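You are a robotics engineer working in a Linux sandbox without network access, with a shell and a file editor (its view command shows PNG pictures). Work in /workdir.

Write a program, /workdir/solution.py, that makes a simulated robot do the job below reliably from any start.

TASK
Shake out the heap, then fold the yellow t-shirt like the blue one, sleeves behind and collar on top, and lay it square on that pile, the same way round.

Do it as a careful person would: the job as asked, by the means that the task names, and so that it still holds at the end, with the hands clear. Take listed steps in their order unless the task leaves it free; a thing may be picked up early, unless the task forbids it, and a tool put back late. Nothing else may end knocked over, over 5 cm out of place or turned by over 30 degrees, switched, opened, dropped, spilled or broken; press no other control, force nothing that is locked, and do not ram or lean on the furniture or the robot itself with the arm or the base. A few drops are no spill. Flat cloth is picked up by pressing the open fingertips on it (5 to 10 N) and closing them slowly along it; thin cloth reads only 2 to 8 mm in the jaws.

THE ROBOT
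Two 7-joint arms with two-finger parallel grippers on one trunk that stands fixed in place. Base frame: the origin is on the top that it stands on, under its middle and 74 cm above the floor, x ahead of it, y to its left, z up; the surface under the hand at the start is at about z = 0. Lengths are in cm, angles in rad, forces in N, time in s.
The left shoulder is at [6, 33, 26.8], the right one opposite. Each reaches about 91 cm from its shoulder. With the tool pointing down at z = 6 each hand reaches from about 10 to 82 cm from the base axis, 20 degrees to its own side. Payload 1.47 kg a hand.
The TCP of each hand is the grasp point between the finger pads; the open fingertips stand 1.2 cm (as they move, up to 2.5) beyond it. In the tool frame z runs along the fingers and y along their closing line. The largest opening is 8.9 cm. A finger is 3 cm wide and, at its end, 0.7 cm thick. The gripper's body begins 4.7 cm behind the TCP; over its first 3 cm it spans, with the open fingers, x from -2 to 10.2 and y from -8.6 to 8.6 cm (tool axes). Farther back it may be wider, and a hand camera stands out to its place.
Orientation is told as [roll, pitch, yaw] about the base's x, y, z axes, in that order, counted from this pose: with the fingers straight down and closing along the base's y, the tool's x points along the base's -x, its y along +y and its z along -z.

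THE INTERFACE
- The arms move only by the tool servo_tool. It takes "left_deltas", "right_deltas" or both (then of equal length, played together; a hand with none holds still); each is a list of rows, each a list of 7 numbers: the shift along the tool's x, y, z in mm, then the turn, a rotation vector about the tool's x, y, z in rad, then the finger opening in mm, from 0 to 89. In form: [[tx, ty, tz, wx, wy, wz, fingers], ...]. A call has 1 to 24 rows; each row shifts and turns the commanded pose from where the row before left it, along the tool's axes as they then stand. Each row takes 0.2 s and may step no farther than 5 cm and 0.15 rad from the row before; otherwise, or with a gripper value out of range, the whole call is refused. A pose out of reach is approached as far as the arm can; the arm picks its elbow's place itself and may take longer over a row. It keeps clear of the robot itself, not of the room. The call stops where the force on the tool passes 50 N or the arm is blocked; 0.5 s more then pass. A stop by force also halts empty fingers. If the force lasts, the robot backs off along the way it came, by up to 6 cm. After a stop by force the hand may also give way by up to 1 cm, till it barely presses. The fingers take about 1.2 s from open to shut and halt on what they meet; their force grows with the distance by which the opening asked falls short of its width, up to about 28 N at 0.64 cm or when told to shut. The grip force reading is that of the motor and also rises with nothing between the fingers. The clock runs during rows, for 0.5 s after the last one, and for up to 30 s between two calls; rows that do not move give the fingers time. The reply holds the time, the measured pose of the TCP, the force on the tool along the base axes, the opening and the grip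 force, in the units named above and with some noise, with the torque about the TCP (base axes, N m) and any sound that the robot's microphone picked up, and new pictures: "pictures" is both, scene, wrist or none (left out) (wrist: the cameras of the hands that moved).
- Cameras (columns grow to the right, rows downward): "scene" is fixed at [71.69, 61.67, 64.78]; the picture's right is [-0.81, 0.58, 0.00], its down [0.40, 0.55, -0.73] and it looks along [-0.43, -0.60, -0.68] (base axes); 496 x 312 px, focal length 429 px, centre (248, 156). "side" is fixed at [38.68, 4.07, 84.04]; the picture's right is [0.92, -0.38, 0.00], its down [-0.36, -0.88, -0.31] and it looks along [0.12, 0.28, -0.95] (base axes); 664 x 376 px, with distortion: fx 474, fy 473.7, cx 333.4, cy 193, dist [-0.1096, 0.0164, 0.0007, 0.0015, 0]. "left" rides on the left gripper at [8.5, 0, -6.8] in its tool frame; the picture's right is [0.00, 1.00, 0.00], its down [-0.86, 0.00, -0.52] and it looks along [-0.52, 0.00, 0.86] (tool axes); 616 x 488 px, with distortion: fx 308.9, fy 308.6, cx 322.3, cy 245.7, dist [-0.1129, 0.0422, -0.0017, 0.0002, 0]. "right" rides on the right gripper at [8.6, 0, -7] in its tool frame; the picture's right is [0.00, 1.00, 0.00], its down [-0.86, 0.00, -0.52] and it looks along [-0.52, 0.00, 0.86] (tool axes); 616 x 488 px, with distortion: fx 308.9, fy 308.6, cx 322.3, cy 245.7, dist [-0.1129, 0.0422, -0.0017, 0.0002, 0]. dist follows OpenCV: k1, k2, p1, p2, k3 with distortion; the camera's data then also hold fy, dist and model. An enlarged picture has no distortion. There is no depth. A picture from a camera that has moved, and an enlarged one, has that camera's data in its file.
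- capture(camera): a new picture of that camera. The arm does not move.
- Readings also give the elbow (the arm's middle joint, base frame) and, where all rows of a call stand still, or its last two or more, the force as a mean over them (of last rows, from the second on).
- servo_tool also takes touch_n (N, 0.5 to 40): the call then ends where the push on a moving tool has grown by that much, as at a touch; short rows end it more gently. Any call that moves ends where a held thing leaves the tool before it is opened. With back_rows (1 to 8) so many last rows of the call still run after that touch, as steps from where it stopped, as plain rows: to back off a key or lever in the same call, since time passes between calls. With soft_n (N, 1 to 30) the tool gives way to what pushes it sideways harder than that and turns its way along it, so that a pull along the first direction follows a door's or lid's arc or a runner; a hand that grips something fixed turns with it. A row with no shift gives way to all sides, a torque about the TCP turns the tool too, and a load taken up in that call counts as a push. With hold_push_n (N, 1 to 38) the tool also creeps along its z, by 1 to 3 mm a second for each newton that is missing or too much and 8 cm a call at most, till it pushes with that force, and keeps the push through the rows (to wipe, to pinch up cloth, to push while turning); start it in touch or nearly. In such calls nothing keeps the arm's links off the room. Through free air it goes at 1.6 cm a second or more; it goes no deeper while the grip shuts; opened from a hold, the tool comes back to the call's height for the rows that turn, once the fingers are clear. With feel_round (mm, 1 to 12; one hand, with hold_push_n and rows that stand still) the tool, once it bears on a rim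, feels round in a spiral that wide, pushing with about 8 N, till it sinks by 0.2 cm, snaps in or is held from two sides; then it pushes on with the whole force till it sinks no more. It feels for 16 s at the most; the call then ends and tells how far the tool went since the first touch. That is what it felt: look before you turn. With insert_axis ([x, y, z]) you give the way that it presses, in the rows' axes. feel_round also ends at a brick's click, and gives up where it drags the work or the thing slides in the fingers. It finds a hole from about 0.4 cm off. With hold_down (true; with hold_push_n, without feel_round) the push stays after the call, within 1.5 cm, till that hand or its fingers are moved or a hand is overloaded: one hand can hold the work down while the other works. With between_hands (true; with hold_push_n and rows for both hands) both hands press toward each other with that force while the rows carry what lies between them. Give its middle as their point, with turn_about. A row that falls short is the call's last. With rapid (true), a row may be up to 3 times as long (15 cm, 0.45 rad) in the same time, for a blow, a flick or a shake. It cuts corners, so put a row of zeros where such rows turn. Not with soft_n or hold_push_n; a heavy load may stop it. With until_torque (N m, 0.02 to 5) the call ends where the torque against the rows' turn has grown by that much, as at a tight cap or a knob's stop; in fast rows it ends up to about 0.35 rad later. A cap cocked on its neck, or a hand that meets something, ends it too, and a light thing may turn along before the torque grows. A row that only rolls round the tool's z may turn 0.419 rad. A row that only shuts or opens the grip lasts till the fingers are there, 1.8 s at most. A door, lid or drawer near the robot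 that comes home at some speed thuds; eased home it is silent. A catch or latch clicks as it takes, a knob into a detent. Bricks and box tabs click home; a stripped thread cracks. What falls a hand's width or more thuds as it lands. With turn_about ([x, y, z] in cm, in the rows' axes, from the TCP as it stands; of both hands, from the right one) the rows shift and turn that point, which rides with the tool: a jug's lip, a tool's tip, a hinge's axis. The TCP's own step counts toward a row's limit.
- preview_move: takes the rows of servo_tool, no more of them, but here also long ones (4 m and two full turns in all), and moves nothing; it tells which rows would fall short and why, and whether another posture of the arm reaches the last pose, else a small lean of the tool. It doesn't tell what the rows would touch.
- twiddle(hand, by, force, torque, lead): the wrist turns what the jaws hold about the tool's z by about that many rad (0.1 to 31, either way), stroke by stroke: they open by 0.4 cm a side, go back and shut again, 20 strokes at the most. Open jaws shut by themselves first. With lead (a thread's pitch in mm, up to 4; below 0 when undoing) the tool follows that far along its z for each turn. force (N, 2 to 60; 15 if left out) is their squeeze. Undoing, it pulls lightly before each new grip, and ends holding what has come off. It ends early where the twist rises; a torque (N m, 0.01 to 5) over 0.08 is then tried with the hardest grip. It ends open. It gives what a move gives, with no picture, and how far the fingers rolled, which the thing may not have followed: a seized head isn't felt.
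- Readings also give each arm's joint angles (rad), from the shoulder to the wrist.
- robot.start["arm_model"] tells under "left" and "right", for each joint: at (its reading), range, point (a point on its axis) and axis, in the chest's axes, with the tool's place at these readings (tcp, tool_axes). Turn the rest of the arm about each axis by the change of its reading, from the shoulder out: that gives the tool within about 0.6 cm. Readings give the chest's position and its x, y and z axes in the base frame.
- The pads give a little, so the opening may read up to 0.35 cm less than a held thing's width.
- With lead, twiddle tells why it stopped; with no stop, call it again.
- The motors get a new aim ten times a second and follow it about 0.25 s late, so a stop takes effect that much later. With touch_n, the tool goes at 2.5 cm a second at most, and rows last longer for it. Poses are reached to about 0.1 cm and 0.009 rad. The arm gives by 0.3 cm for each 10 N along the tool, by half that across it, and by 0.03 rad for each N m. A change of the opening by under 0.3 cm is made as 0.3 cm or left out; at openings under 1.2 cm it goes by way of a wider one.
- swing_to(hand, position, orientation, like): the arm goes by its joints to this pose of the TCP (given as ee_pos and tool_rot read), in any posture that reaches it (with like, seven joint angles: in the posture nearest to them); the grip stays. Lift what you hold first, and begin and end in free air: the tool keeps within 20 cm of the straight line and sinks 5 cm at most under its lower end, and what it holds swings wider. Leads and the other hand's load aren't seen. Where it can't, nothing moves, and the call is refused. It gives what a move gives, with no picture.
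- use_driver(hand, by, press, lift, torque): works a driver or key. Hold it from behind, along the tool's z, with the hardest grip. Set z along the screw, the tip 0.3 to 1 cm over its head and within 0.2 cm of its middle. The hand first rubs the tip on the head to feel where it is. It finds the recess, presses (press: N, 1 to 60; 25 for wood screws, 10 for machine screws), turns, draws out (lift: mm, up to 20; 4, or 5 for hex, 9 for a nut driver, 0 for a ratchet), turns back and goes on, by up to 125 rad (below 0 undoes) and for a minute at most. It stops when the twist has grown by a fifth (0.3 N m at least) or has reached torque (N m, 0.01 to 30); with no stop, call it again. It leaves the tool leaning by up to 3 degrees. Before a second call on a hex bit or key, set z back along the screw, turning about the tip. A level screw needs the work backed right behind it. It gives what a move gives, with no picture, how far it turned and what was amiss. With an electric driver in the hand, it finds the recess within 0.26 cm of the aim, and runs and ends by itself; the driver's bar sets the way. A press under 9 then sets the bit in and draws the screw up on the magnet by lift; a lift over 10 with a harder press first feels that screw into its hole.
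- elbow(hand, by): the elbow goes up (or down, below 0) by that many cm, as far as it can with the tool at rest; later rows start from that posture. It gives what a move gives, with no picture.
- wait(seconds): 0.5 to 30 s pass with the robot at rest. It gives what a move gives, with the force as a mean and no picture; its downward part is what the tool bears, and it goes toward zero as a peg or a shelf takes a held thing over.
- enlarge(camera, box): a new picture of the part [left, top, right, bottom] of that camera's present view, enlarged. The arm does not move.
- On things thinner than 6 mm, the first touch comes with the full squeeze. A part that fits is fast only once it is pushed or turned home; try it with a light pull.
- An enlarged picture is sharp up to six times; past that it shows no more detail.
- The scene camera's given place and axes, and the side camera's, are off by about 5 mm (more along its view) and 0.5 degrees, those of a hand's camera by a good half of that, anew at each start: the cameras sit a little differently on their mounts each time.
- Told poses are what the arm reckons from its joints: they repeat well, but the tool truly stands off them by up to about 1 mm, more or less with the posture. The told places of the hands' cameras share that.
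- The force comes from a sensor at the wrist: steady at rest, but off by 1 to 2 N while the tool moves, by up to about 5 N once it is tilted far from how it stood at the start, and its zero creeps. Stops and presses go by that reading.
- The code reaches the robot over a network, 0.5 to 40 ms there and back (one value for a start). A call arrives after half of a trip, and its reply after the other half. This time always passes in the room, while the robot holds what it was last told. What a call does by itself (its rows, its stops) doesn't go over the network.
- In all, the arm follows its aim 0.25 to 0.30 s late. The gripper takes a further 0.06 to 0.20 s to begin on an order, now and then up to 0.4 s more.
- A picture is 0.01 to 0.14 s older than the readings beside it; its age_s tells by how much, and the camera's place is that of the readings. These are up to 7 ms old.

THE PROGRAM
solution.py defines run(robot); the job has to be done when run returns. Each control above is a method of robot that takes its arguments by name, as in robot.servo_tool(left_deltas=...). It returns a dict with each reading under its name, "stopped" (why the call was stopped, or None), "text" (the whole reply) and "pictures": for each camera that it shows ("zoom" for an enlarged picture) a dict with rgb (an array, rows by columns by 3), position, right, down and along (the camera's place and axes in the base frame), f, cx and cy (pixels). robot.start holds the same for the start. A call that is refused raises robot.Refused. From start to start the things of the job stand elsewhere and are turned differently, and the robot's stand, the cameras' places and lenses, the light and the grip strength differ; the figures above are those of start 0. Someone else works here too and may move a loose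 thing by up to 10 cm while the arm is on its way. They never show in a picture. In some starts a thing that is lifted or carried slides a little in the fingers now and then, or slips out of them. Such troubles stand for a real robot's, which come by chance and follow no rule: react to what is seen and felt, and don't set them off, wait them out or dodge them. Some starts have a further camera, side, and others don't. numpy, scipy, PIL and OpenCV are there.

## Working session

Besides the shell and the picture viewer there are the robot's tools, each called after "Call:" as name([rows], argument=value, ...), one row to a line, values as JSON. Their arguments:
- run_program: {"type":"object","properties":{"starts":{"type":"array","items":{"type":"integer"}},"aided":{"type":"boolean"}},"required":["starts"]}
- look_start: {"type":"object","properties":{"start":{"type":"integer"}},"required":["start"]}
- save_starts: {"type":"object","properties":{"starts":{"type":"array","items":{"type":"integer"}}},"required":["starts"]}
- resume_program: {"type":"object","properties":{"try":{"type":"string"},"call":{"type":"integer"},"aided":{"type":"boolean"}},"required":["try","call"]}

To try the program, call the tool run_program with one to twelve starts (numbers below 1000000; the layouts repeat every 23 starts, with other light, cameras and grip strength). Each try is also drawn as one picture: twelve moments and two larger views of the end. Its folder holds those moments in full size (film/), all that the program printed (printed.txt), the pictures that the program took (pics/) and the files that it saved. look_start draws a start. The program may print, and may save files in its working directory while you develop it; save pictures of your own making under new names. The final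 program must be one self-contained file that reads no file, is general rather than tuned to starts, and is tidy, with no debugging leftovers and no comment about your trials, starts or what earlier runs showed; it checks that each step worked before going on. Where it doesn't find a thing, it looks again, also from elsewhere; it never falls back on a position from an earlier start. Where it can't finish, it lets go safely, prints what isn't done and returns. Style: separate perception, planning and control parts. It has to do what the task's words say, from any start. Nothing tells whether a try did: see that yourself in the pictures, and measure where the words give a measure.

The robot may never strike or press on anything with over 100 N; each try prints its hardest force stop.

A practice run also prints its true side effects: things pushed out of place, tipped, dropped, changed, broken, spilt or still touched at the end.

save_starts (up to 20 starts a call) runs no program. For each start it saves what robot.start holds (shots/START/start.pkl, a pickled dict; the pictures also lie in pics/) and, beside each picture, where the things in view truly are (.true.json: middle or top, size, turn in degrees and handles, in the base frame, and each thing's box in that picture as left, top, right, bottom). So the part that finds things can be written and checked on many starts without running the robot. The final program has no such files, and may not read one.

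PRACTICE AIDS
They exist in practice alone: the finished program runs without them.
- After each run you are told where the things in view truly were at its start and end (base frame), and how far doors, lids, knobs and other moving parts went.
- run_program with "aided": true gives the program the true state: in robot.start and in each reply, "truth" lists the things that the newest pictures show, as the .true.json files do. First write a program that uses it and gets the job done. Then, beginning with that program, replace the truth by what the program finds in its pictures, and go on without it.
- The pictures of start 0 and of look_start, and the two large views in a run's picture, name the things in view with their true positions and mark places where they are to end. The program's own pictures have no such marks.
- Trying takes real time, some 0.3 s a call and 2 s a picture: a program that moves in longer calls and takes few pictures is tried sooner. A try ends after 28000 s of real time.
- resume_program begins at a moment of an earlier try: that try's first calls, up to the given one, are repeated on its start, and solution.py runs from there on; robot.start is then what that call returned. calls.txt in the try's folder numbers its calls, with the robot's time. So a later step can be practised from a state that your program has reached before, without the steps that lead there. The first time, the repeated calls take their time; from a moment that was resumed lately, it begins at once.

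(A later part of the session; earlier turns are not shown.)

```bash
cd /workdir; wc -l src/*.py; cat mk.sh; ls dev runs | head -80
```

```text
   76 src/00_head.py
  388 src/10_perception.py
  338 src/20_planning.py
  179 src/40_control.py
  123 src/50_skills.py
  442 src/60_job.py
 1546 total
cd /workdir; cat src/*.py dev/dbg.py $@ > solution.py; python3 -m py_compile solution.py; date
dev:
base.py
brief.py
cam.py
cast.py
dbg.py
dbg2.py
e1.py
e10.py
e11.py
e12.py
e13.py
e14.py
e2.py
e3.py
e4.py
e5.py
e6.py
e7.py
e8.py
e9.py
ev.py
f1.py
f2.py
flips.py
heaps.py
hemw.py
info.py
kin.py
lib.py
mid.py
mock.py
mont.py
ol.py
pale.py
queue.txt
regress.py
rows.py
s2.py
s3.py
scat.py
seq.py
sheet.py
show.py
skills.py
skills2.py
st.py
stress.py
t.py
util.py
x0.py
x1.py
x2.py
x3.py
zoom.py

runs:
003_start8
004_start8
005_start1
005_start11
005_start8
005_start9
006_start0
006_start10
006_start12
006_start13
006_start14
006_start15
006_start2
006_start3
006_start4
006_start5
006_start6
006_start7
007_start0
007_start1
007_start10
007_start11
007_start2
```

```bash
cd /workdir; cat src/00_head.py src/10_perception.py
```

```text
"""Shake out a crumpled t-shirt, fold it like the one on the pile and lay it on that pile.

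Lengths are in cm and angles in rad, in the robot's base frame; finger openings are in mm.
"""
import math
from contextlib import suppress
from dataclasses import dataclass, replace

import cv2
import numpy as np
from scipy import ndimage, stats
from scipy.spatial.transform import Rotation

HANDS = ("left", "right")
UP = np.array([0.0, 0.0, 1.0])


class Trouble(Exception):
    """A step did not work."""


class Missed(Trouble):
    """A pinch did not take the cloth, which still lies much as it did."""


# ----------------------------------------------------------------------------- geometry

def unit(v):
    v = np.asarray(v, float)
    return v / max(np.linalg.norm(v), 1e-9)


def wrap(angle):
    return (angle + math.pi) % (2 * math.pi) - math.pi


def heading(v):
    return math.atan2(v[1], v[0])


def towards(angle):
    return np.array([math.cos(angle), math.sin(angle)])


def left_of(v):
    return np.array([-v[1], v[0]])


def at(xy, z):
    return np.array([xy[0], xy[1], z], float)


def turn(axis, angle):
    return cv2.Rodrigues(unit(axis) * float(angle))[0]


def turn_between(a, b):
    """Rotation vector of the shortest turn from one direction to another."""
    normal = np.cross(a, b)
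    return unit(normal) * math.atan2(np.linalg.norm(normal), np.dot(a, b))


def tool_axes(fingers, camera_side):
    """Axes of a tool whose fingers point one way and whose camera stands out to a side."""
    z = unit(fingers)
    x = unit(camera_side - z * np.dot(camera_side, z))
    return np.column_stack([x, np.cross(z, x), z])


def other(hand):
    return "right" if hand == "left" else "left"


def side_of(hand):
    return 1.0 if hand == "left" else -1.0


# ----------------------------------------------------------------------------- perception

CELL = 0.2
MAP_X, MAP_Y = (0.0, 86.0), (-76.0, 60.0)
WOOD = np.array([176.0, 141.0, 101.0])


def project(picture, points):
    """Pixels at which the points show; far outside the picture for those out of its view."""
    offset = np.asarray(points, float) - picture["position"]
    depth = offset @ np.asarray(picture["along"])
    x = offset @ np.asarray(picture["right"]) / np.maximum(depth, 1e-3)
    y = offset @ np.asarray(picture["down"]) / np.maximum(depth, 1e-3)
    r2 = np.minimum(x * x + y * y, 4.0)
    k1, k2, p1, p2, k3 = picture["dist"] if picture.get("dist") is not None else np.zeros(5)
    gain = 1 + r2 * (k1 + r2 * (k2 + r2 * k3))
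    u = picture["cx"] + picture["f"] * (x * gain + 2 * p1 * x * y + p2 * (r2 + 2 * x * x))
    v = picture["cy"] + picture.get("fy", picture["f"]) * (y * gain + p1 * (r2 + 2 * y * y) + 2 * p2 * x * y)
    return np.where((depth > 0.5)[..., None], np.clip(np.stack([u, v], -1), -3e3, 3e3), -3e3)


def fingertip_reach(opening):
    """How far the fingertips stand beyond the TCP at an opening."""
    return math.sqrt(5.5 ** 2 - (opening / 20 - 0.85) ** 2) - 3.0


def hidden_by_gripper(picture, pose):
    """Mask of the pixels that a gripper in this pose covers."""
    half, tip = pose.grip / 20, fingertip_reach(pose.grip)
    parts = [[(x, s * y, z) for x in (-1.8, 1.8) for y, z in outline] for s in (-1, 1) for outline in (
        ((half - 0.2, tip + 0.2), (half + 1.0, tip + 0.2), (half - 0.2, tip - 4.2), (half + 1.9, tip - 4.2)),
        ((half - 0.2, tip - 3.6), (half + 2.8, tip - 3.6), (0.0, -6.0), (half + 4.2, -5.5)))]
    parts.append([(x, y, z) for x in (-2.6, 2.9) for y in (-6, 6) for z in (-4.5, -6.5)])
    mask = np.zeros(picture["rgb"].shape[:2], np.uint8)
    for part in parts:
        pixels = project(picture, pose.p + np.array(part) @ pose.axes.T)
        pixels = pixels[pixels[:, 0] > -3e3]
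        if len(pixels) > 2:
            cv2.fillConvexPoly(mask, cv2.convexHull(pixels.astype(np.int32)), 1)
    return mask > 0


def to_cells(xy):
    xy = np.asarray(xy, float)
    return np.stack([MAP_Y[1] - xy[..., 1], MAP_X[1] - xy[..., 0]], -1) / CELL


def to_table(cells):
    cells = np.asarray(cells, float) * CELL
    return np.stack([MAP_X[1] - cells[..., 1], MAP_Y[1] - cells[..., 0]], -1)


MAP_SHAPE = (round((MAP_X[1] - MAP_X[0]) / CELL), round((MAP_Y[1] - MAP_Y[0]) / CELL))
MAP_POINTS = to_table(np.stack(np.meshgrid(np.arange(MAP_SHAPE[1]), np.arange(MAP_SHAPE[0])), -1))


def disc(radius):
    size = 2 * round(radius / CELL) + 1
    return cv2.getStructuringElement(cv2.MORPH_ELLIPSE, (size, size))


def grown(mask, by):
    grow = cv2.dilate if by > 0 else cv2.erode
    return grow(mask.astype(np.uint8), disc(abs(by))) > 0


def largest_part(mask):
    count, labels, parts, _ = cv2.connectedComponentsWithStats(mask.astype(np.uint8))
    return labels == 1 + np.argmax(parts[1:, cv2.CC_STAT_AREA]) if count > 1 else np.zeros_like(mask, bool)


def area_of(mask):
    return np.count_nonzero(mask) * CELL ** 2


def local_mean(values, mask, radius):
    weight = cv2.GaussianBlur(mask.astype(np.float32), (0, 0), radius / CELL)
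    return cv2.GaussianBlur(np.where(mask, values, 0).astype(np.float32), (0, 0), radius / CELL) / (weight + 1e-6)


def colour_gains(colours):
    """Gains that take out a camera's cast and exposure, judged by the wooden top that fills most of a view."""
    r, g, b = colours.T
    wood = colours[(r > g) & (g > b) & (b > 0.42 * g) & (r < 250)]
    return (WOOD / np.median(wood, axis=0) if len(wood) > 2000 else np.ones(3)).astype(np.float32)


class TopView:
    """A picture redrawn as a map of a level plane."""

    def __init__(self, picture, height, gripper=None):
        self.picture, self.height, self.gripper = picture, height, gripper
        points = np.dstack([MAP_POINTS, np.full(MAP_SHAPE, height)])
        pixels = project(picture, points).astype(np.float32)
        free = np.ones(picture["rgb"].shape[:2], bool) if gripper is None else ~hidden_by_gripper(picture, gripper)
        raw = cv2.remap(picture["rgb"].astype(np.float32), pixels, None, cv2.INTER_LINEAR)
        self.seen = cv2.remap(free.astype(np.float32), pixels, None, cv2.INTER_LINEAR) > 0.99
        self.rgb = raw * colour_gains(raw[self.seen])
        self.glaring = cv2.GaussianBlur(raw[..., 0], (0, 0), 0.8) > 239
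        self.r, self.g, self.b = np.moveaxis(cv2.GaussianBlur(self.rgb, (0, 0), 0.8) + 6, -1, 0)

    def warmth(self):
        return (self.r - self.g) / (self.r + self.g)

    def yellowness(self):
        total = self.r + self.g + self.b + 250
        score = (self.g - self.b) / total - 1.1 * np.maximum((self.r - self.g) / total, 0.053)
        return np.where(self.seen & ((self.warmth() > 0.012) | self.glaring), score, 0)

    def blueness(self):
        score = (self.b - self.r) / (self.b + self.r)
        return np.where(self.seen & ~self.glaring & (self.b > self.g * 1.05) & (self.b > 45), score, 0)

    def patch(self, score, floor):
        """The largest patch that stands out in a colour score, bounded half way to what lies next to it."""
        core = largest_part(grown(score > floor, -0.6))
        if area_of(core) < 8:
            return None
        ring = grown(core, 6.0) & ~grown(core, 3.0) & self.seen
        around = np.median(score[ring]) if ring.any() else 0.0
        rough = largest_part(grown(score > around + 0.28 * (np.percentile(score[core], 60) - around), -0.6))
        around = local_mean(score, grown(rough, 5.0) & ~grown(rough, 1.4) & (score != 0), 2.5)
        loose = grown(rough, 4.0) & (score > around + 0.3 * (local_mean(score, rough, 2.5) - around))
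        inside = largest_part(grown(loose, -0.6))
        if not inside.any():
            return None
        outside = ~grown(loose, 0.4) & self.seen
        level = (local_mean(score, inside, 1.0) + local_mean(score, outside, 1.0)) / 2
        return grown(inside, 0.2) | (loose & grown(inside, 1.6) & (score > level))


class Shape:
    """The outline of a piece of cloth on the map."""

    def __init__(self, mask, view):
        self.view = view
        self.mask = ndimage.binary_fill_holes(largest_part(mask))
        contours = cv2.findContours(self.mask.astype(np.uint8), cv2.RETR_EXTERNAL, cv2.CHAIN_APPROX_NONE)[0]
        self.outline = ndimage.gaussian_filter1d(to_table(max(contours, key=len)[:, 0]), 1.0, axis=0, mode="wrap")
        self.points = MAP_POINTS[self.mask]
        self.centre = self.points.mean(axis=0)
        self.area = area_of(self.mask)
        self.cut_off = np.count_nonzero(grown(self.mask, 0.4) & ~view.seen) * CELL / 2 > 2.0

    def inward(self, xy, radius=4.0):
        """The way into the cloth from a point of its outline."""
        return unit(self.points[np.linalg.norm(self.points - xy, axis=1) < radius].mean(axis=0) - xy)

    def filled_angle(self, radius=3.5):
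        """For each point of the outline, the angle that the cloth fills round it."""
        kernel = disc(radius).astype(np.float32)
        filled = cv2.filter2D(self.mask.astype(np.float32), -1, kernel / kernel.sum())
        cells = to_cells(self.outline)
        return 2 * math.pi * ndimage.map_coordinates(filled, [cells[:, 1], cells[:, 0]], order=1)

    def edge_on(self, xy, outward):
        """Where a line leaves the cloth, judged over the width of a finger."""
        offsets = self.points - xy
        near = offsets[np.abs(offsets @ left_of(outward)) < 1.5]
        if len(near) < 20:
            raise Trouble("the cloth is not where its edge was expected")
        return xy + outward * np.median(extents(near @ left_of(outward), near @ outward, 0.3)[2])


@dataclass
class Box:
    """A rectangle on the map; its own x runs along its axis and its own y to the left of that."""
    centre: np.ndarray
    axis: np.ndarray
    length: float
    width: float

    def local(self, points):
        return (points - self.centre) @ np.column_stack([self.axis, left_of(self.axis)])

    def point(self, along, across=0.0):
        return self.centre + self.axis * along + left_of(self.axis) * across

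    def corners(self):
        return np.array([self.point(a * self.length / 2, b * self.width / 2) for a in (1, -1) for b in (1, -1)])

    def overhang(self, points):
        return float((np.abs(self.local(points)) - (self.length / 2, self.width / 2)).max(initial=-np.inf))

    def contains(self, points):
        return (np.abs(self.local(points)) < (self.length / 2, self.width / 2)).all(axis=-1)


def extents(along, across, step=1.0):
    """For each slice along a cloud of points, its place and how far the cloud reaches to either side."""
    index = np.floor((along - along.min()) / step).astype(int)
    used = np.unique(index)
    return (along.min() + (used + 0.5) * step,
            ndimage.minimum(across, index, used), ndimage.maximum(across, index, used))


def fit_box(shape, axis):
    """The rectangle that the straight parts of an outline follow, with its axis near the given one."""
    angle = cv2.minAreaRect(shape.outline.astype(np.float32))[2]
    axis = max((towards(math.radians(angle + 90 * k)) for k in range(4)), key=lambda a: a @ axis)
    for _ in range(2):
        along, across = Box(shape.centre, axis, 0, 0).local(shape.points).T
        places, right, left = extents(along, across)
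        slope = stats.theilslopes(((right + left) / 2)[2:-2], places[2:-2])[0]
        axis = unit(axis + left_of(axis) * slope)
    box = Box(shape.centre, axis, 0, 0)
    along, across = box.local(shape.points).T
    _, right, left = extents(along, across)
    _, back, front = extents(across, along)
    right, left = np.median(right), np.median(left)
    back, front = np.percentile(back, 30), np.percentile(front, 70)
    return Box(box.point((back + front) / 2, (right + left) / 2), axis, front - back, left - right)


def find_shirt(view, folded=False):
    """The yellow shirt's outline with its print; a folded shirt's print may reach its edge, so bays are bridged."""
    yellow = view.patch(view.yellowness(), 0.06)
    if yellow is None:
        return None
    hull = cv2.convexHull(cv2.findNonZero(yellow.astype(np.uint8)))
    within = cv2.fillConvexPoly(np.zeros(MAP_SHAPE, np.uint8), hull, 1) > 0
    inked = view.blueness() > 0.1
    if folded:
        inked |= (view.warmth() < 0.045) & (view.b > 0.72 * view.g) & (view.g > np.median(view.g[yellow]))
    whole = cv2.morphologyEx((yellow | (inked & within)).astype(np.uint8), cv2.MORPH_CLOSE, disc(3.5 if folded else 0.4))
    shape = Shape(whole > 0, view)
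    shape.printed = area_of(grown(shape.mask & ~yellow, -0.4))
    return shape


def find_pile(view):
    blue = view.patch(view.blueness(), 0.2)
    return Shape(blue, view) if blue is not None and area_of(blue) > 120 else None


def height_between(first, second):
    """Height of a flat thing, from where it seems to lie in two views."""
    rays = []
    for shape in (first, second):
        eye = np.asarray(shape.view.picture["position"], float)
        slope = (shape.centre - eye[:2]) / (shape.view.height - eye[2])
        rays.append((eye[:2] - slope * eye[2], slope))
    gap, closing = rays[0][0] - rays[1][0], rays[0][1] - rays[1][1]
    return float(-(gap @ closing) / (closing @ closing))


def folded_box(shape):
    """The rectangle of a folded shirt, its axis pointing to the collar, which lies darker at one edge."""
    shade = shape.view.rgb.sum(axis=2)
    inner = grown(shape.mask, -1.0)
    creases = np.abs(local_mean(shade, inner, 0.25) - local_mean(shade, inner, 1.2))[inner]

    def collar_at(axis):
        box = fit_box(shape, axis)
        along, across = box.local(MAP_POINTS[inner]).T
        return creases[(along > box.length / 2 - 7) & (np.abs(across) < 4.5)].mean()

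    axis = fit_box(shape, towards(0)).axis
    return fit_box(shape, max((axis, left_of(axis), -axis, -left_of(axis)), key=collar_at))


def collar_offset(shape, box):
    """How far to the left of a folded shirt's middle the dark arc of its neckline lies."""
    shade = cv2.GaussianBlur(np.log(shape.view.rgb[..., :2].sum(axis=2) + 10), (0, 0), 0.7)
    low, middle = np.meshgrid(np.arange(-7, -2, CELL) + box.length / 2, np.arange(-5, 5.1, CELL))
    angles = np.linspace(-1.15, 1.15, 25)

    def on_arcs(wide, deep, shift):
        along = low[..., None] + deep - (deep + shift) * np.cos(angles)
        across = middle[..., None] + (wide + shift) * np.sin(angles)
        cells = to_cells(box.point(along[..., None], across[..., None]))
        return ndimage.map_coordinates(shade, [cells[..., 1], cells[..., 0]], order=1)

    grooves = [(on_arcs(wide, deep, 0.5) + on_arcs(wide, deep, -0.5)) / 2 - on_arcs(wide, deep, 0.0)
               for wide in (4.0, 4.6, 5.2) for deep in (3.5, 4.5, 5.5)]
    return float(middle.flat[np.argmax(np.clip(grooves, -0.02, 0.05).mean(axis=-1).max(axis=0))])


def uncovered_pile(shape):
    """Points of the pile that show beside a shirt that lies on it."""
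    return MAP_POINTS[largest_part(grown((shape.view.blueness() > 0.2) & ~shape.mask, -0.4))]


def free_depth(view):
    """How far ahead the wooden top is seen to go: up to the wall, or to the end of the view."""
    rows = np.flatnonzero((view.seen.sum(axis=1) > 100) & (MAP_POINTS[:, 0, 0] > 45))[::-1]
    if len(rows) < 20:
        return 0.0
    warmth = np.where(view.glaring, 1.0, view.warmth())
    profile = np.array([np.median(warmth[row, view.seen[row]]) for row in rows])
    beyond = np.flatnonzero(ndimage.maximum_filter1d(profile, 7) < 0.02)
    return float(MAP_POINTS[rows[beyond[0] if len(beyond) else -1], 0, 0]) - 3 * CELL


@dataclass
class Body:
    """The body of a shirt whose hem lies free; it rises from the middle of the hem towards the collar."""
    hem: np.ndarray
    rise: np.ndarray
    width: float
    length: float
    misfit: float

    def local(self, points):
        return (points - self.hem) @ np.column_stack([self.rise, left_of(self.rise)])

    def point(self, up, across=0.0):
        return self.hem + self.rise * up + left_of(self.rise) * across


def body_along(shape, rise, width):
    """Reads the end of an outline that lies against a direction as a hem with two side seams."""
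    up, across = Body(shape.centre, rise, 0, 0, 0).local(shape.points[::3]).T
    lower = up < up.min() + 0.62 * width
    places, right, left = (part[3:-1] for part in extents(up[lower], across[lower]))
    if len(places) < 8:
        return None, 0.0
    middle, span = np.median(left + right) / 2, np.median(left - right)
    central = np.abs(across - middle) < span / 2 - 2
    if span < 10 or np.count_nonzero(central) < 300:
        return None, 0.0
    sideways, hem, top = (part[1:-1] for part in extents(across[central], up[central]))
    misfit = np.std(left) + np.std(right) + np.std(hem) + max(0.0, abs(span - width) - 0.1 * width) / 2
    skew = (np.polyfit(places, (left + right) / 2, 1)[0] - np.polyfit(sideways, hem, 1)[0]) / 2
    origin = shape.centre + rise * np.median(hem) + left_of(rise) * middle
    return Body(origin, rise, span, np.percentile(top, 80) - np.median(hem), misfit), skew


def find_body(shape, width):
    """The body that fits an outline best, for a shirt of about this width."""
    trials = [body_along(shape, towards(angle), width) for angle in np.arange(0, 2 * math.pi, 0.1)]
    trials = [trial for trial in trials if trial[0]]
    if not trials:
        return None
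    body, skew = min(trials, key=lambda trial: trial[0].misfit)
    return body_along(shape, unit(body.rise + left_of(body.rise) * np.clip(skew, -0.1, 0.1)), width)[0] or body


def neck_of(shape, body):
    """The middle of the neckline, which dips between the two points of the collar."""
    up, across = body.local(shape.points).T
    places, _, top = extents(across, up, 0.4)
    high = top > top.max() - 3.5
    places, top = places[high], top[high]
    hull = cv2.convexHull(np.c_[np.r_[places, places[[0, -1]]], top.tolist() + [-99, -99]].astype(np.float32))[:, 0]
    rim = hull[hull[:, 1] > -99]
    rim = rim[np.argsort(rim[:, 0])]
    dip = np.interp(places, *rim.T) - top
    worth = [np.sum(dip[(places > a[0]) & (places < b[0])]) * (abs(b[1] - a[1]) < 0.3 * (b[0] - a[0]))
             for a, b in zip(rim, rim[1:])]
    first, last = rim[np.argmax(worth):][:2, 0] if worth and max(worth) > 5 else places[[0, -1]]
    return body.point(top.max(), (first + last) / 2)


def refit_body(shape, body):
    """Finds a flat body again in a new outline, its axis through the middle of the neck."""
    expected = body.width
    for _ in range(2):
        found, skew = body_along(shape, body.rise, body.width)
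        if found is None or found.misfit > 8 or abs(found.width - expected) > 4.0:
            raise Trouble("the shirt does not lie as it should for the next fold")
        body = replace(found, rise=unit(found.rise + left_of(found.rise) * np.clip(skew, -0.1, 0.1)))
    return replace(body, rise=unit(neck_of(shape, body) - body.hem))


def refit_folded_body(shape, body, side, width):
    """Finds a body again of which only one side is still open, and which is about this wide now."""
    rest = refit_body(shape, replace(body, width=width))
    body = replace(body, hem=rest.point(0.0, side * (rest.width - body.width) / 2))
    return replace(body, rise=unit(neck_of(shape, body) - body.hem))


def reach_of_sleeve(shape, body, side):
    """How far a sleeve stands out from the side seam, and how far above the hem its end lies."""
    up, across = body.local(shape.points).T
    out = np.where(up > 0.5 * body.length, side * across - body.width / 2, -np.inf)
    return out.max(), up[out > out.max() - 2.5].mean()


def lies_evenly(shape, body):
    """Whether both sleeves of a flat shirt show and its shoulders mirror each other."""
    up, across = body.local(shape.points).T
    places, _, top = extents(across - body.local(neck_of(shape, body))[1], up, 0.4)
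    out = np.arange(1.0, 0.42 * body.width, 0.5)
    difference = np.interp(out, places, top) - np.interp(-out, places, top)
    difference -= out * (difference @ out) / (out @ out)
    return math.sqrt(np.mean(difference ** 2)) < 0.65 and all(reach_of_sleeve(shape, body, side)[0] > 1.5 for side in (1, -1))
```

```bash
cd /workdir; cat src/20_planning.py src/40_control.py
```

```text
# ----------------------------------------------------------------------------- planning

OPEN, SHUT = 89.0, 0.0
CAMERA_ON_TOOL, CAMERA_TILT = np.array([8.55, 0.0, -6.9]), 0.543
WRIST_BEHIND_TCP, WRIST_OFFSET = 26.9, 7.6
SHELF_DEPTH, SHELF_UNDERSIDE, HEADROOM = 22.0, 60.0, 82.0

# The hand as balls in the tool frame: fingers, knuckles, camera, body and wrist.
HAND_BALLS = np.array([(0, 0, 0, 3.5), (0, 6.5, -6.5, 2.8), (0, -6.5, -6.5, 2.8), (8.2, 0, -7.5, 2.8),
                       (0, 0, -13, 6.5), (0, 0, -20, 6.0), (0, 0, -27, 6.5)])

LEANS = np.array([(x, y) for x in np.arange(-20, 21) for y in np.arange(-20, 21) if x * x + y * y <= 400]) * 0.05


def lean_turns(leans):
    """The turns that make fingers lean by these level vectors, whose length is the angle."""
    return Rotation.from_rotvec(np.cross(-UP, np.c_[leans, np.zeros(len(leans))])).as_matrix()


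LEAN_TURNS = lean_turns(LEANS)


@dataclass
class Pose:
    """Place, axes and finger opening of a tool; None keeps what was before."""
    p: np.ndarray = None
    axes: np.ndarray = None
    grip: float = None
    strain: float = 0.0

    @property
    def lean(self):
        return unit(self.axes[:2, 2]) * math.acos(np.clip(-self.axes[2, 2], -1, 1))

    def after(self, before):
        return Pose(before.p if self.p is None else np.asarray(self.p, float),
                    before.axes if self.axes is None else self.axes,
                    before.grip if self.grip is None else self.grip)


def upright(facing):
    """Axes of a tool that points straight down, its camera standing out towards a heading."""
    return tool_axes(-UP, at(towards(facing), 0.0))


def rows_unit(vectors):
    return vectors / np.maximum(np.linalg.norm(vectors, axis=-1, keepdims=True), 1e-9)


def hand_for(y):
    """The hand that works alone at a place this far to the left."""
    return "right" if y < -15 else "left"


def viewing_pose(eye, target):
    """Tool pose that puts the hand's camera at the eye, aimed at the target."""
    axes = tool_axes(np.subtract(target, eye), np.array([1.0, 0.0, 0.0])) @ turn((0, 1, 0), CAMERA_TILT)
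    return Pose(np.asarray(eye, float) - axes @ CAMERA_ON_TOOL, axes, OPEN)


def wrist_spin(shoulder, tcp, axes):
    """How far the wrist is turned from the middle of its range, and where the middle has the camera."""
    fingers = axes[..., 2]
    outward = rows_unit((tcp - WRIST_BEHIND_TCP * fingers - shoulder) * (1, 1, 0)) + 0.15 * UP
    neutral = rows_unit(outward - fingers * np.sum(outward * fingers, axis=-1, keepdims=True))
    camera = axes[..., 0]
    return np.arctan2(np.sum(camera * np.cross(fingers, neutral), axis=-1), np.sum(camera * neutral, axis=-1)), neutral


class Room:
    """Chooses tool poses that the arms reach and that keep clear of the wall and of the shelf above its foot."""

    def __init__(self, shoulders, wall):
        self.shoulders, self.wall = shoulders, wall

    def strain(self, hand, tcp, axes):
        """By how many cm each of these poses asks too much of the arm or of the room, and of the wrist."""
        spin, neutral = wrist_spin(self.shoulders[hand], tcp, axes)
        reach = np.linalg.norm(tcp - WRIST_BEHIND_TCP * axes[:, :, 2] - WRIST_OFFSET * neutral - self.shoulders[hand], axis=1)
        balls = tcp[:, None] + np.einsum("nij,kj->nki", axes, HAND_BALLS[:, :3])
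        front, top = balls[..., 0] + HAND_BALLS[:, 3], balls[..., 2] + HAND_BALLS[:, 3]
        shelf = np.minimum(front - (self.wall - SHELF_DEPTH), top - SHELF_UNDERSIDE)
        excess = [reach - 62.5, 18.5 - reach, front.max(axis=1) - (self.wall - 1.7), shelf.max(axis=1),
                  top.max(axis=1) - HEADROOM]
        return np.maximum(excess, 0).sum(axis=0), 10 * np.maximum(np.abs(spin) - 2.7, 0)

    def pose(self, hand, tip, facing, lean=(0.0, 0.0), grip=SHUT, level=False):
        """The pose that has the fingertips at a point, with the fingers leaning as near to a wish as can be.

        The point's height is that of the fingertips' lowest corner; level keeps both fingertips equally high.
        """
        leans = np.outer(np.arange(-12, 13) * 0.05, towards(facing)) if level else LEANS
        axes = (lean_turns(leans) if level else LEAN_TURNS) @ upright(facing)
        drop = 1.5 * np.abs(axes[:, 2, 0]) + (grip / 20 + 0.6) * np.abs(axes[:, 2, 1])
        tcp = np.asarray(tip, float) + np.outer(drop, UP) - axes[:, :, 2] * fingertip_reach(grip)
        strain, twist = self.strain(hand, tcp, axes)
        best = np.argmin(strain + np.sum((leans - lean) ** 2, axis=1))
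        return Pose(tcp[best], axes[best], grip, float(strain[best] + twist[best]))


@dataclass
class Grasp:
    """A pinch over an edge of the cloth: one finger stands on it, depth inside the edge, the other beside it.

    On thick cloth the hand tilts so that the outer finger runs lower, by the scoop, and takes the lowest layer too.
    The jaws read the least width or more if they have taken all the layers that are meant.
    """
    edge: np.ndarray
    inward: np.ndarray
    depth: float = 2.3
    gap: float = 2.0
    floor: float = 0.0
    thickness: float = 0.3
    scoop: float = 0.0
    least: float = 0.15
    lean: tuple = (0.0, 0.0)
    facing: float = None

    @property
    def spot(self):
        return self.edge + self.inward * self.depth

    @property
    def opening(self):
        return min(OPEN, 10 * (self.depth + self.gap))

    def pose(self, room, hand):
        height = self.floor + self.thickness
        shut = room.pose(hand, at(self.spot, height), self.facing, self.lean, level=True)
        middle = self.spot - self.inward * self.opening / 20
        pose = room.pose(hand, at(middle, height), self.facing, shut.lean, self.opening, level=True)
        last = self.pivoted(pose, SHUT, self.tilt(SHUT))
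        strain = max(pose.strain, shut.strain, float(room.strain(hand, last.p[None], last.axes[None])[0][0]))
        return replace(self.pivoted(pose, self.opening, self.tilt(self.opening)), strain=strain)

    def tilt(self, grip):
        return self.scoop / max(3.0, grip / 10 + 0.35)

    def pivoted(self, pose, grip, by):
        """The pose, at another opening and tilted further, that keeps the inner fingertip in its place."""
        inner = np.sign(pose.axes[:2, 1] @ self.inward)
        tip = pose.p + pose.axes @ (0.0, inner * pose.grip / 20, fingertip_reach(pose.grip))
        axes = lean_turns(self.inward[None] * by)[0] @ pose.axes
        return Pose(tip - axes @ (0.0, inner * grip / 20, fingertip_reach(grip)), axes, grip)

    def closing(self, start):
        """The poses in which the outer finger closes on the inner one."""
        return [self.pivoted(start, grip, self.tilt(grip) - self.tilt(self.opening))
                for grip in self.opening * np.array([1, 1, 0.75, 0.5, 0.25, 0, 0])]


def edge_grasp(shape, xy, outward, **details):
    return Grasp(shape.edge_on(xy, outward), -outward, **details)


def tip_grasp(shape, tip):
    return Grasp(tip, shape.inward(tip), depth=2.8, thickness=0.4)


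def aim(room, hand, grasp, later=(), avoid=None):
    """Settles which way the camera faces in a grasp; returns the strain of the better way.

    later lists the points, with the turn, that the hand goes to next; avoid is where the other hand stands.
    """
    def judged(facing):
        pose = replace(grasp, facing=facing).pose(room, hand)
        strain = pose.strain + sum(room.pose(hand, point, facing + by).strain for point, by in later)
        crowding = 0.0 if avoid is None else max(0.0, 18.0 - np.linalg.norm(grasp.spot + 8.5 * towards(facing) - avoid))
        spin = abs(wrist_spin(room.shoulders[hand], pose.p, pose.axes)[0])
        return strain + crowding + 3 * (1 + pose.axes[2, 2]) + 0.1 * spin, strain, facing

    _, strain, grasp.facing = min(judged(heading(grasp.inward) + by) for by in (-math.pi / 2, math.pi / 2))
    return strain


def aim_freely(room, hand, grasp, later=(), avoid=None):
    """Like aim, but the fingers may also close at a slant to the way into the cloth.

    Fingers that have to lean touch with their hind corners only, so they are set that much further on.
    """
    options = [replace(grasp, inward=towards(heading(grasp.inward) + by)) for by in (0, -0.3, 0.3, -0.6, 0.6)]
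    for option in options:
        aim(room, hand, option, avoid=avoid)
        option.edge = option.edge + 2.0 * option.pose(room, hand).lean
    strains = [aim(room, hand, option, later, avoid) for option in options]
    best = int(np.argmin(np.array(strains) + (0, 0.1, 0.1, 0.3, 0.3)))
    return options[best], strains[best]


def farthest_tips(shape):
    """The two pointed places of an outline that lie farthest apart, the left one first."""
    points, bluntness = shape.outline[::2], shape.filled_angle()[::2]
    worth = np.linalg.norm(points[:, None] - points, axis=2) - 1.5 * (bluntness[:, None] + bluntness)
    return sorted(points[list(np.unravel_index(np.argmax(worth), worth.shape))], key=lambda p: -p[1])


def tip_towards(shape, distances):
    """The pointed place of an outline for which a distance is largest."""
    return shape.outline[np.argmax(distances - 1.0 * shape.filled_angle())]


def outermost_tip(shape):
    return tip_towards(shape, np.linalg.norm(shape.outline - shape.centre, axis=1))


def sleeve_tips(shape):
    """The ends of the sleeves of a shirt that was drawn away from the robot by its hem, the left one first."""
    return [tip_towards(shape, shape.outline @ towards(side * 2.0)) for side in (1, -1)]


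def hem_grasps(shape, body):
    """Grasps at the two corners of the hem, the left one first."""
    grasps = [edge_grasp(shape, body.point(5.0, side * (body.width / 2 - 2.3)), -body.rise) for side in (1, -1)]
    return sorted(grasps, key=lambda grasp: -grasp.edge[1])


def sleeve_grasp(shape, body, side, deeper):
    reach, up = reach_of_sleeve(shape, body, side)
    up = np.clip(up, 0.6 * body.length, 0.76 * body.length)
    return edge_grasp(shape, body.point(up), left_of(body.rise) * side, depth=np.clip(reach - 0.5, 1.8, 2.4) + deeper)


def corner_lines(shape, box, along):
    """For each hand, a point just inside its side of a folded shirt whose axis points away from the robot."""
    lengthwise, across = box.local(shape.points).T
    band = across[np.abs(lengthwise - along) < 1.0]
    if not len(band):
        raise Trouble("the shirt has lost its shape")
    middle, half = (band.max() + band.min()) / 2, max(np.ptp(band) / 2 - 2.1, 6.4)
    return {h: box.point(along, middle + side_of(h) * half) for h in HANDS}


def side_fold(room, shape, body, side, width, deeper):
    """Grasps at a sleeve and at the hem, and where they go to fold that side in to a width."""
    outward, line = left_of(body.rise) * side, width / 2 - 0.15 + 0.2 * side
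    near = "left" if outward[1] > 0 else "right"
    grasps = {near: sleeve_grasp(shape, body, side, deeper),
              other(near): edge_grasp(shape, body.point(2.6), outward, depth=2.0 + deeper)}
    heights = {near: 1.5 if side > 0 else 2.1, other(near): 1.5}
    ends = {h: at(grasp.spot - 2 * outward * (side * body.local(grasp.spot)[1] - line), heights[h])
            for h, grasp in grasps.items()}
    for hand, grasp in grasps.items():
        aim(room, hand, grasp, [(ends[hand], 0.0)], grasps[other(hand)].spot)
    return grasps, ends


def half_fold(shape, strip, deeper):
    """Grasps at the shoulders of a strip, and where they go so as to end just short of its hem."""
    grasps, ends = {}, {}
    for hand, point in corner_lines(shape, strip, 4.5 - strip.length / 2).items():
        side = side_of(hand)
        slant = heading(strip.axis) - side * 0.2
        grasps[hand] = grasp = Grasp(shape.edge_on(point, -strip.axis), towards(slant), 2.8 + deeper, thickness=0.5,
                                     scoop=0.3, facing=slant + side * math.pi / 2, lean=-left_of(strip.axis) * side * 0.1)
        ends[hand] = at(strip.point(strip.length / 2 - grasp.depth - 1.0, strip.local(grasp.spot)[1]), 2.3)
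    return grasps, ends


def corner_grasps(shape, packet, hem, reaching, deeper):
    """Grasps at the two corners by the collar that take the hem underneath too.

    Both cameras face the pile, and the hand that has to reach across to it leans away from the other.
    """
    facing, grasps = heading(packet.axis) - side_of(reaching) * math.pi / 2, {}
    for hand, point in corner_lines(shape, packet, packet.length / 2 - 4.5).items():
        edge = shape.edge_on(point, packet.axis)
        depth = 4.0 + deeper + np.clip((edge - hem) @ packet.axis, 0.0, 2.0)
        grasps[hand] = Grasp(edge, -packet.axis, depth, gap=1.8, thickness=0.9, scoop=0.75, least=0.42, facing=facing,
                             lean=towards(facing) * (0.3 if hand == reaching else -0.05))
    return grasps


def squaring_turn(left, right):
    """The turn that sets two hands side by side."""
    return wrap(math.pi / 2 - heading(left - right))


def side_by_side(middle, span, by=0.0):
    """Points for both hands, a span apart round a middle and turned about it by an angle."""
    half = at(towards(math.pi / 2 + by) * span / 2, 0.0)
    return {h: np.add(middle, half * side_of(h)) for h in HANDS}


def lifting_path(left, right, centre):
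    """Middles, with the turn still to make, through which two hands rise from their spots and come side by side."""
    middle, by = (left + right) / 2, squaring_turn(left, right)
    first, last = at(middle + 0.1 * (centre - middle), 10.0), at((0.3 * middle[0] + 0.7 * centre[0], centre[1]), 20.0)
    return [(first + (last - first) * k, (k - 1) * by) for k in np.linspace(0, 1, 2 + int(abs(by) / 0.4))]


def spreading_points(hand, left, right, centre, span, height):
    """Points, with the turn made by then, that a hand passes when both hands spread the shirt from two spots."""
    by = squaring_turn(left, right)
    lifting = [(side_by_side(middle, np.linalg.norm(left - right), rest)[hand], by + rest)
               for middle, rest in lifting_path(left, right, centre)]
    laying = [(max(12.0, centre[0] + 13.0 - height), centre[1], height), (centre[0] + 18.5, centre[1], 1.0)]
    return lifting + [(side_by_side(middle, span)[hand], by) for middle in laying]


def laying_path(hang, run):
    """Points (way made, height) along which a hanging cloth is drawn down flat over a run."""
    return [(min(1.5, run - hang + 1), hang), (0.45 * hang, 0.6 * hang), (0.82 * hang, 0.26 * hang),
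            (run - 0.06 * hang, 0.08 * hang), (run, 0.0)]


def folding_path(start, end, count=8):
    """Points of an arch along which the fingertips carry an edge over a fold."""
    rise = 0.36 * np.linalg.norm(end[:2] - start) + 0.5
    return [at(start + (end[:2] - start) * (1 - math.cos(a)) / 2, rise * math.sin(a) + 0.4 + (end[2] - 0.4) * a / math.pi)
            for a in np.arange(1, count + 1) * math.pi / count]


def misplacement(packet, pile):
    """By how much the edges of a folded shirt lie off those of the pile at the worst corner."""
    return float(np.abs(pile.local(packet.corners()) - pile.local(pile.corners())).max())


def folding_flaws(shape, packet, pile):
    """The ways in which a folded shirt may be untidy, each with its share of what is allowed."""
    roundness = max(np.linalg.norm(shape.outline - corner, axis=1).min() for corner in packet.corners())
    return {"it differs from the pile in size": max(abs(packet.length - pile.length), abs(packet.width - pile.width)) / 2.5,
            "something sticks out": packet.overhang(shape.outline) / 1.4,
            "it is not square": roundness / 3.2,
            "its collar is not in the middle": abs(collar_offset(shape, packet)) / 3.2,
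            "its front is not on top": 20.0 / max(shape.printed, 1.0)}


def stacking_flaws(shape, packet, pile):
    off = max(misplacement(packet, pile), packet.overhang(uncovered_pile(shape)))
    return {**folding_flaws(shape, packet, pile), "it does not lie square on the pile": off / 2.5}


def reject(flaws, allowance):
    found = [flaw for flaw, share in flaws.items() if share > allowance]
    if found:
        raise Trouble("the folded shirt is not right: " + ", ".join(found))

# ----------------------------------------------------------------------------- control

FINGERS_DOWN = np.diag([-1.0, 1.0, -1.0])
ROWS_PER_CALL, ROW_TURN = 24, 0.135


class Arm:
    """Kinematics of one arm."""

    def __init__(self, model, chest):
        self.readings = np.array(model["at"])
        self.limits = np.array(model["range"])
        self.points = np.array(model["point"]) + chest
        self.joint_axes = np.array([unit(a) for a in model["axis"]])
        self.tcp = np.array(model["tcp"]) + chest
        self.tool = np.array(model["tool_axes"]).T
        self.shoulder = self.points[0]

    def forward(self, angles):
        axes, shift, points, joint_axes = np.eye(3), np.zeros(3), [], []
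        for point, axis, change in zip(self.points, self.joint_axes, angles - self.readings):
            points.append(axes @ point + shift)
            joint_axes.append(axes @ axis)
            step = turn(axis, change)
            shift = shift + axes @ (point - step @ point)
            axes = axes @ step
        return axes @ self.tcp + shift, axes @ self.tool, np.array(points), np.array(joint_axes)

    def posture(self, p, axes):
        """Joint angles for a pose with the elbow up, and the distance by which they miss it."""
        sense = self.joint_axes[0][2]
        angles = np.array([sense * heading(p - self.shoulder), -0.2, 0, 1.9, 0, 1.2, sense * self.spin(p, axes)])
        for _ in range(40):
            tcp, tool, points, joint_axes = self.forward(angles)
            error = np.r_[(p - tcp) / 30, Rotation.from_matrix(axes @ tool.T).as_rotvec()]
            if np.linalg.norm(error) < 1e-3:
                break
            jacobian = np.vstack([np.cross(joint_axes, tcp - points).T / 30, joint_axes.T])
            inverse = jacobian.T @ np.linalg.inv(jacobian @ jacobian.T + 1e-3 * np.eye(6))
            step = inverse @ error - (np.eye(7) - inverse @ jacobian)[:, 2] * 0.3 * angles[2]
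            angles = np.clip(angles + step * min(1, 0.4 / np.abs(step).max()), *self.limits.T)
        return angles, 30 * np.linalg.norm(error)

    def spin(self, p, axes):
        return float(wrist_spin(self.shoulder, p, axes)[0])

    def sweep(self, start, end):
        """The turn between two poses as a tilt and a roll that stays within the wrist's range."""
        tilt = turn_between(start.axes[:, 2], end.axes[:, 2])
        tilted = cv2.Rodrigues(tilt)[0] @ start.axes
        roll = math.atan2(end.axes[:, 0] @ tilted[:, 1], end.axes[:, 0] @ tilted[:, 0])
        spins = [self.spin(start.p + (end.p - start.p) * k, self.axes_at(start, tilt, roll, k))
                 for k in np.linspace(0, 1, 7)]
        return tilt, roll + spins[-1] - np.unwrap(spins)[-1]

    @staticmethod
    def axes_at(start, tilt, roll, share):
        return cv2.Rodrigues(tilt * share)[0] @ start.axes @ turn(UP, roll * share)


class Hands:
    """Moves both tools along poses in the base frame and keeps the newest readings."""

    def __init__(self, robot):
        self.robot = robot
        self.reading = robot.start
        chest = np.array(robot.start["chest position"])
        self.arm = {h: Arm(robot.start["arm_model"][h], chest) for h in HANDS}
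        self.grip = {h: OPEN for h in HANDS}

    def call(self, control, **arguments):
        try:
            reply = getattr(self.robot, control)(**arguments)
        except self.robot.Refused as refusal:
            raise Trouble(f"{control} was refused: {refusal}") from refusal
        if "left_ee_pos" in reply:
            self.reading = reply
        return reply

    @property
    def time(self):
        return self.reading["t"]

    def pose(self, hand):
        angles = self.reading[hand + "_tool_rot"]
        axes = Rotation.from_euler("xyz", angles).as_matrix() @ FINGERS_DOWN
        return Pose(np.array(self.reading[hand + "_ee_pos"], float), axes, self.grip[hand])

    def width(self, hand):
        return self.reading[hand + "_width"]

    def shoulder_roll(self, hand):
        return abs(self.reading[hand + "_joint angles"][2])

    def picture(self, camera):
        return self.call("capture", camera=camera)["pictures"][camera]

    def tip(self, hand):
        pose = self.pose(hand)
        return pose.p + pose.axes[:, 2] * fingertip_reach(pose.grip)

    def holds(self, hand):
        return self.grip[hand] == SHUT and self.width(hand) > 0.03

    def play(self, paths, **options):
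        """Runs one row for each pose of the paths; tells whether a touch that was asked for ended it.

        Where an arm falls short, or open fingers merely part from the cloth, the rest of the path is run again.
        """
        done, shortfalls = 0, 0
        while done < len(next(iter(paths.values()))):
            parts = {h: path[done:done + ROWS_PER_CALL] for h, path in paths.items()}
            rows = {h + "_deltas": self.rows(h, part, 149.0 if options.get("rapid") else 49.9) for h, part in parts.items()}
            stopped = self.call("servo_tool", **rows, **options)["stopped"]
            if stopped and "left the tool" in stopped and all(pose.grip > SHUT for part in parts.values() for pose in part):
                stopped = None
            for h, part in parts.items():
                self.grip[h] = part[-1].grip if not stopped or part[0].grip == part[-1].grip else self.opening(h)
            if stopped and "touch_n" in options and not any(word in stopped for word in ("limit", "blocked", "left the")):
                return True
            if stopped:
                raise Trouble(stopped)
            misses = np.max([[np.linalg.norm(self.pose(h).p - pose.p) for pose in part] for h, part in parts.items()], axis=0)
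            if misses[-1] < 1.5 or "hold_push_n" in options:
                done += len(misses)
                continue
            shortfalls += 1
            if shortfalls > 2:
                raise Trouble("an arm cannot follow its path")
            done += min(int(np.argmin(misses)) + 1, len(misses) - 1)
        return False

    def opening(self, hand):
        return min(OPEN, 10 * self.width(hand)) if self.width(hand) > 1.5 else SHUT

    def rows(self, hand, path, longest):
        before, rows = self.pose(hand), []
        for pose in path:
            shift = before.axes.T @ (pose.p - before.p) * 10
            rotation = Rotation.from_matrix(before.axes.T @ pose.axes).as_rotvec()
            rotation *= min(1.0, 0.149 / max(np.linalg.norm(rotation), 1e-9))
            shift *= min(1.0, longest / max(np.linalg.norm(shift), 1e-9))
            rows.append([float(v) for v in (*shift, *rotation, pose.grip)])
            before = Pose(before.p + before.axes @ shift / 10, before.axes @ cv2.Rodrigues(rotation)[0])
        return rows

    def paths(self, legs, step):
        """Poses along straight legs; each leg maps hands to goals and may name its own step."""
        hands = [h for h in HANDS if any(h in leg for leg in legs)]
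        now = {h: self.pose(h) for h in hands}
        paths = {h: [] for h in hands}
        for leg in legs:
            goals = {h: leg.get(h, Pose()).after(now[h]) for h in hands}
            sweeps = {h: self.arm[h].sweep(now[h], goals[h]) for h in hands}
            count = max(max(np.linalg.norm(goals[h].p - now[h].p) / leg.get("step", step),
                            math.hypot(np.linalg.norm(sweeps[h][0]), sweeps[h][1]) / ROW_TURN) for h in hands)
            count = max(1, math.ceil(count))
            for h in hands:
                paths[h] += [Pose(now[h].p + (goals[h].p - now[h].p) * k / count,
                                  Arm.axes_at(now[h], *sweeps[h], k / count), goals[h].grip)
                             for k in range(1, count + 1)]
            now = goals
        return paths

    def move(self, *legs, step=4.2, **options):
        return self.play(self.paths(legs, step), **options)

    def raise_elbow(self, hand, tolerance=0.4):
        """Keeps the elbow over the line from shoulder to wrist, out of the other arm's way."""
        if self.shoulder_roll(hand) > tolerance:
            self.call("elbow", hand=hand, by=30.0)

    def swing(self, hand, pose):
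        """Goes to a pose by the joints, into the posture with the elbow up."""
        angles, _ = self.arm[hand].posture(pose.p, pose.axes)
        rpy = Rotation.from_matrix(pose.axes @ FINGERS_DOWN).as_euler("xyz")
        self.call("swing_to", hand=hand, position=[float(v) for v in pose.p],
                  orientation=[float(v) for v in rpy], like=[float(v) for v in angles])
```

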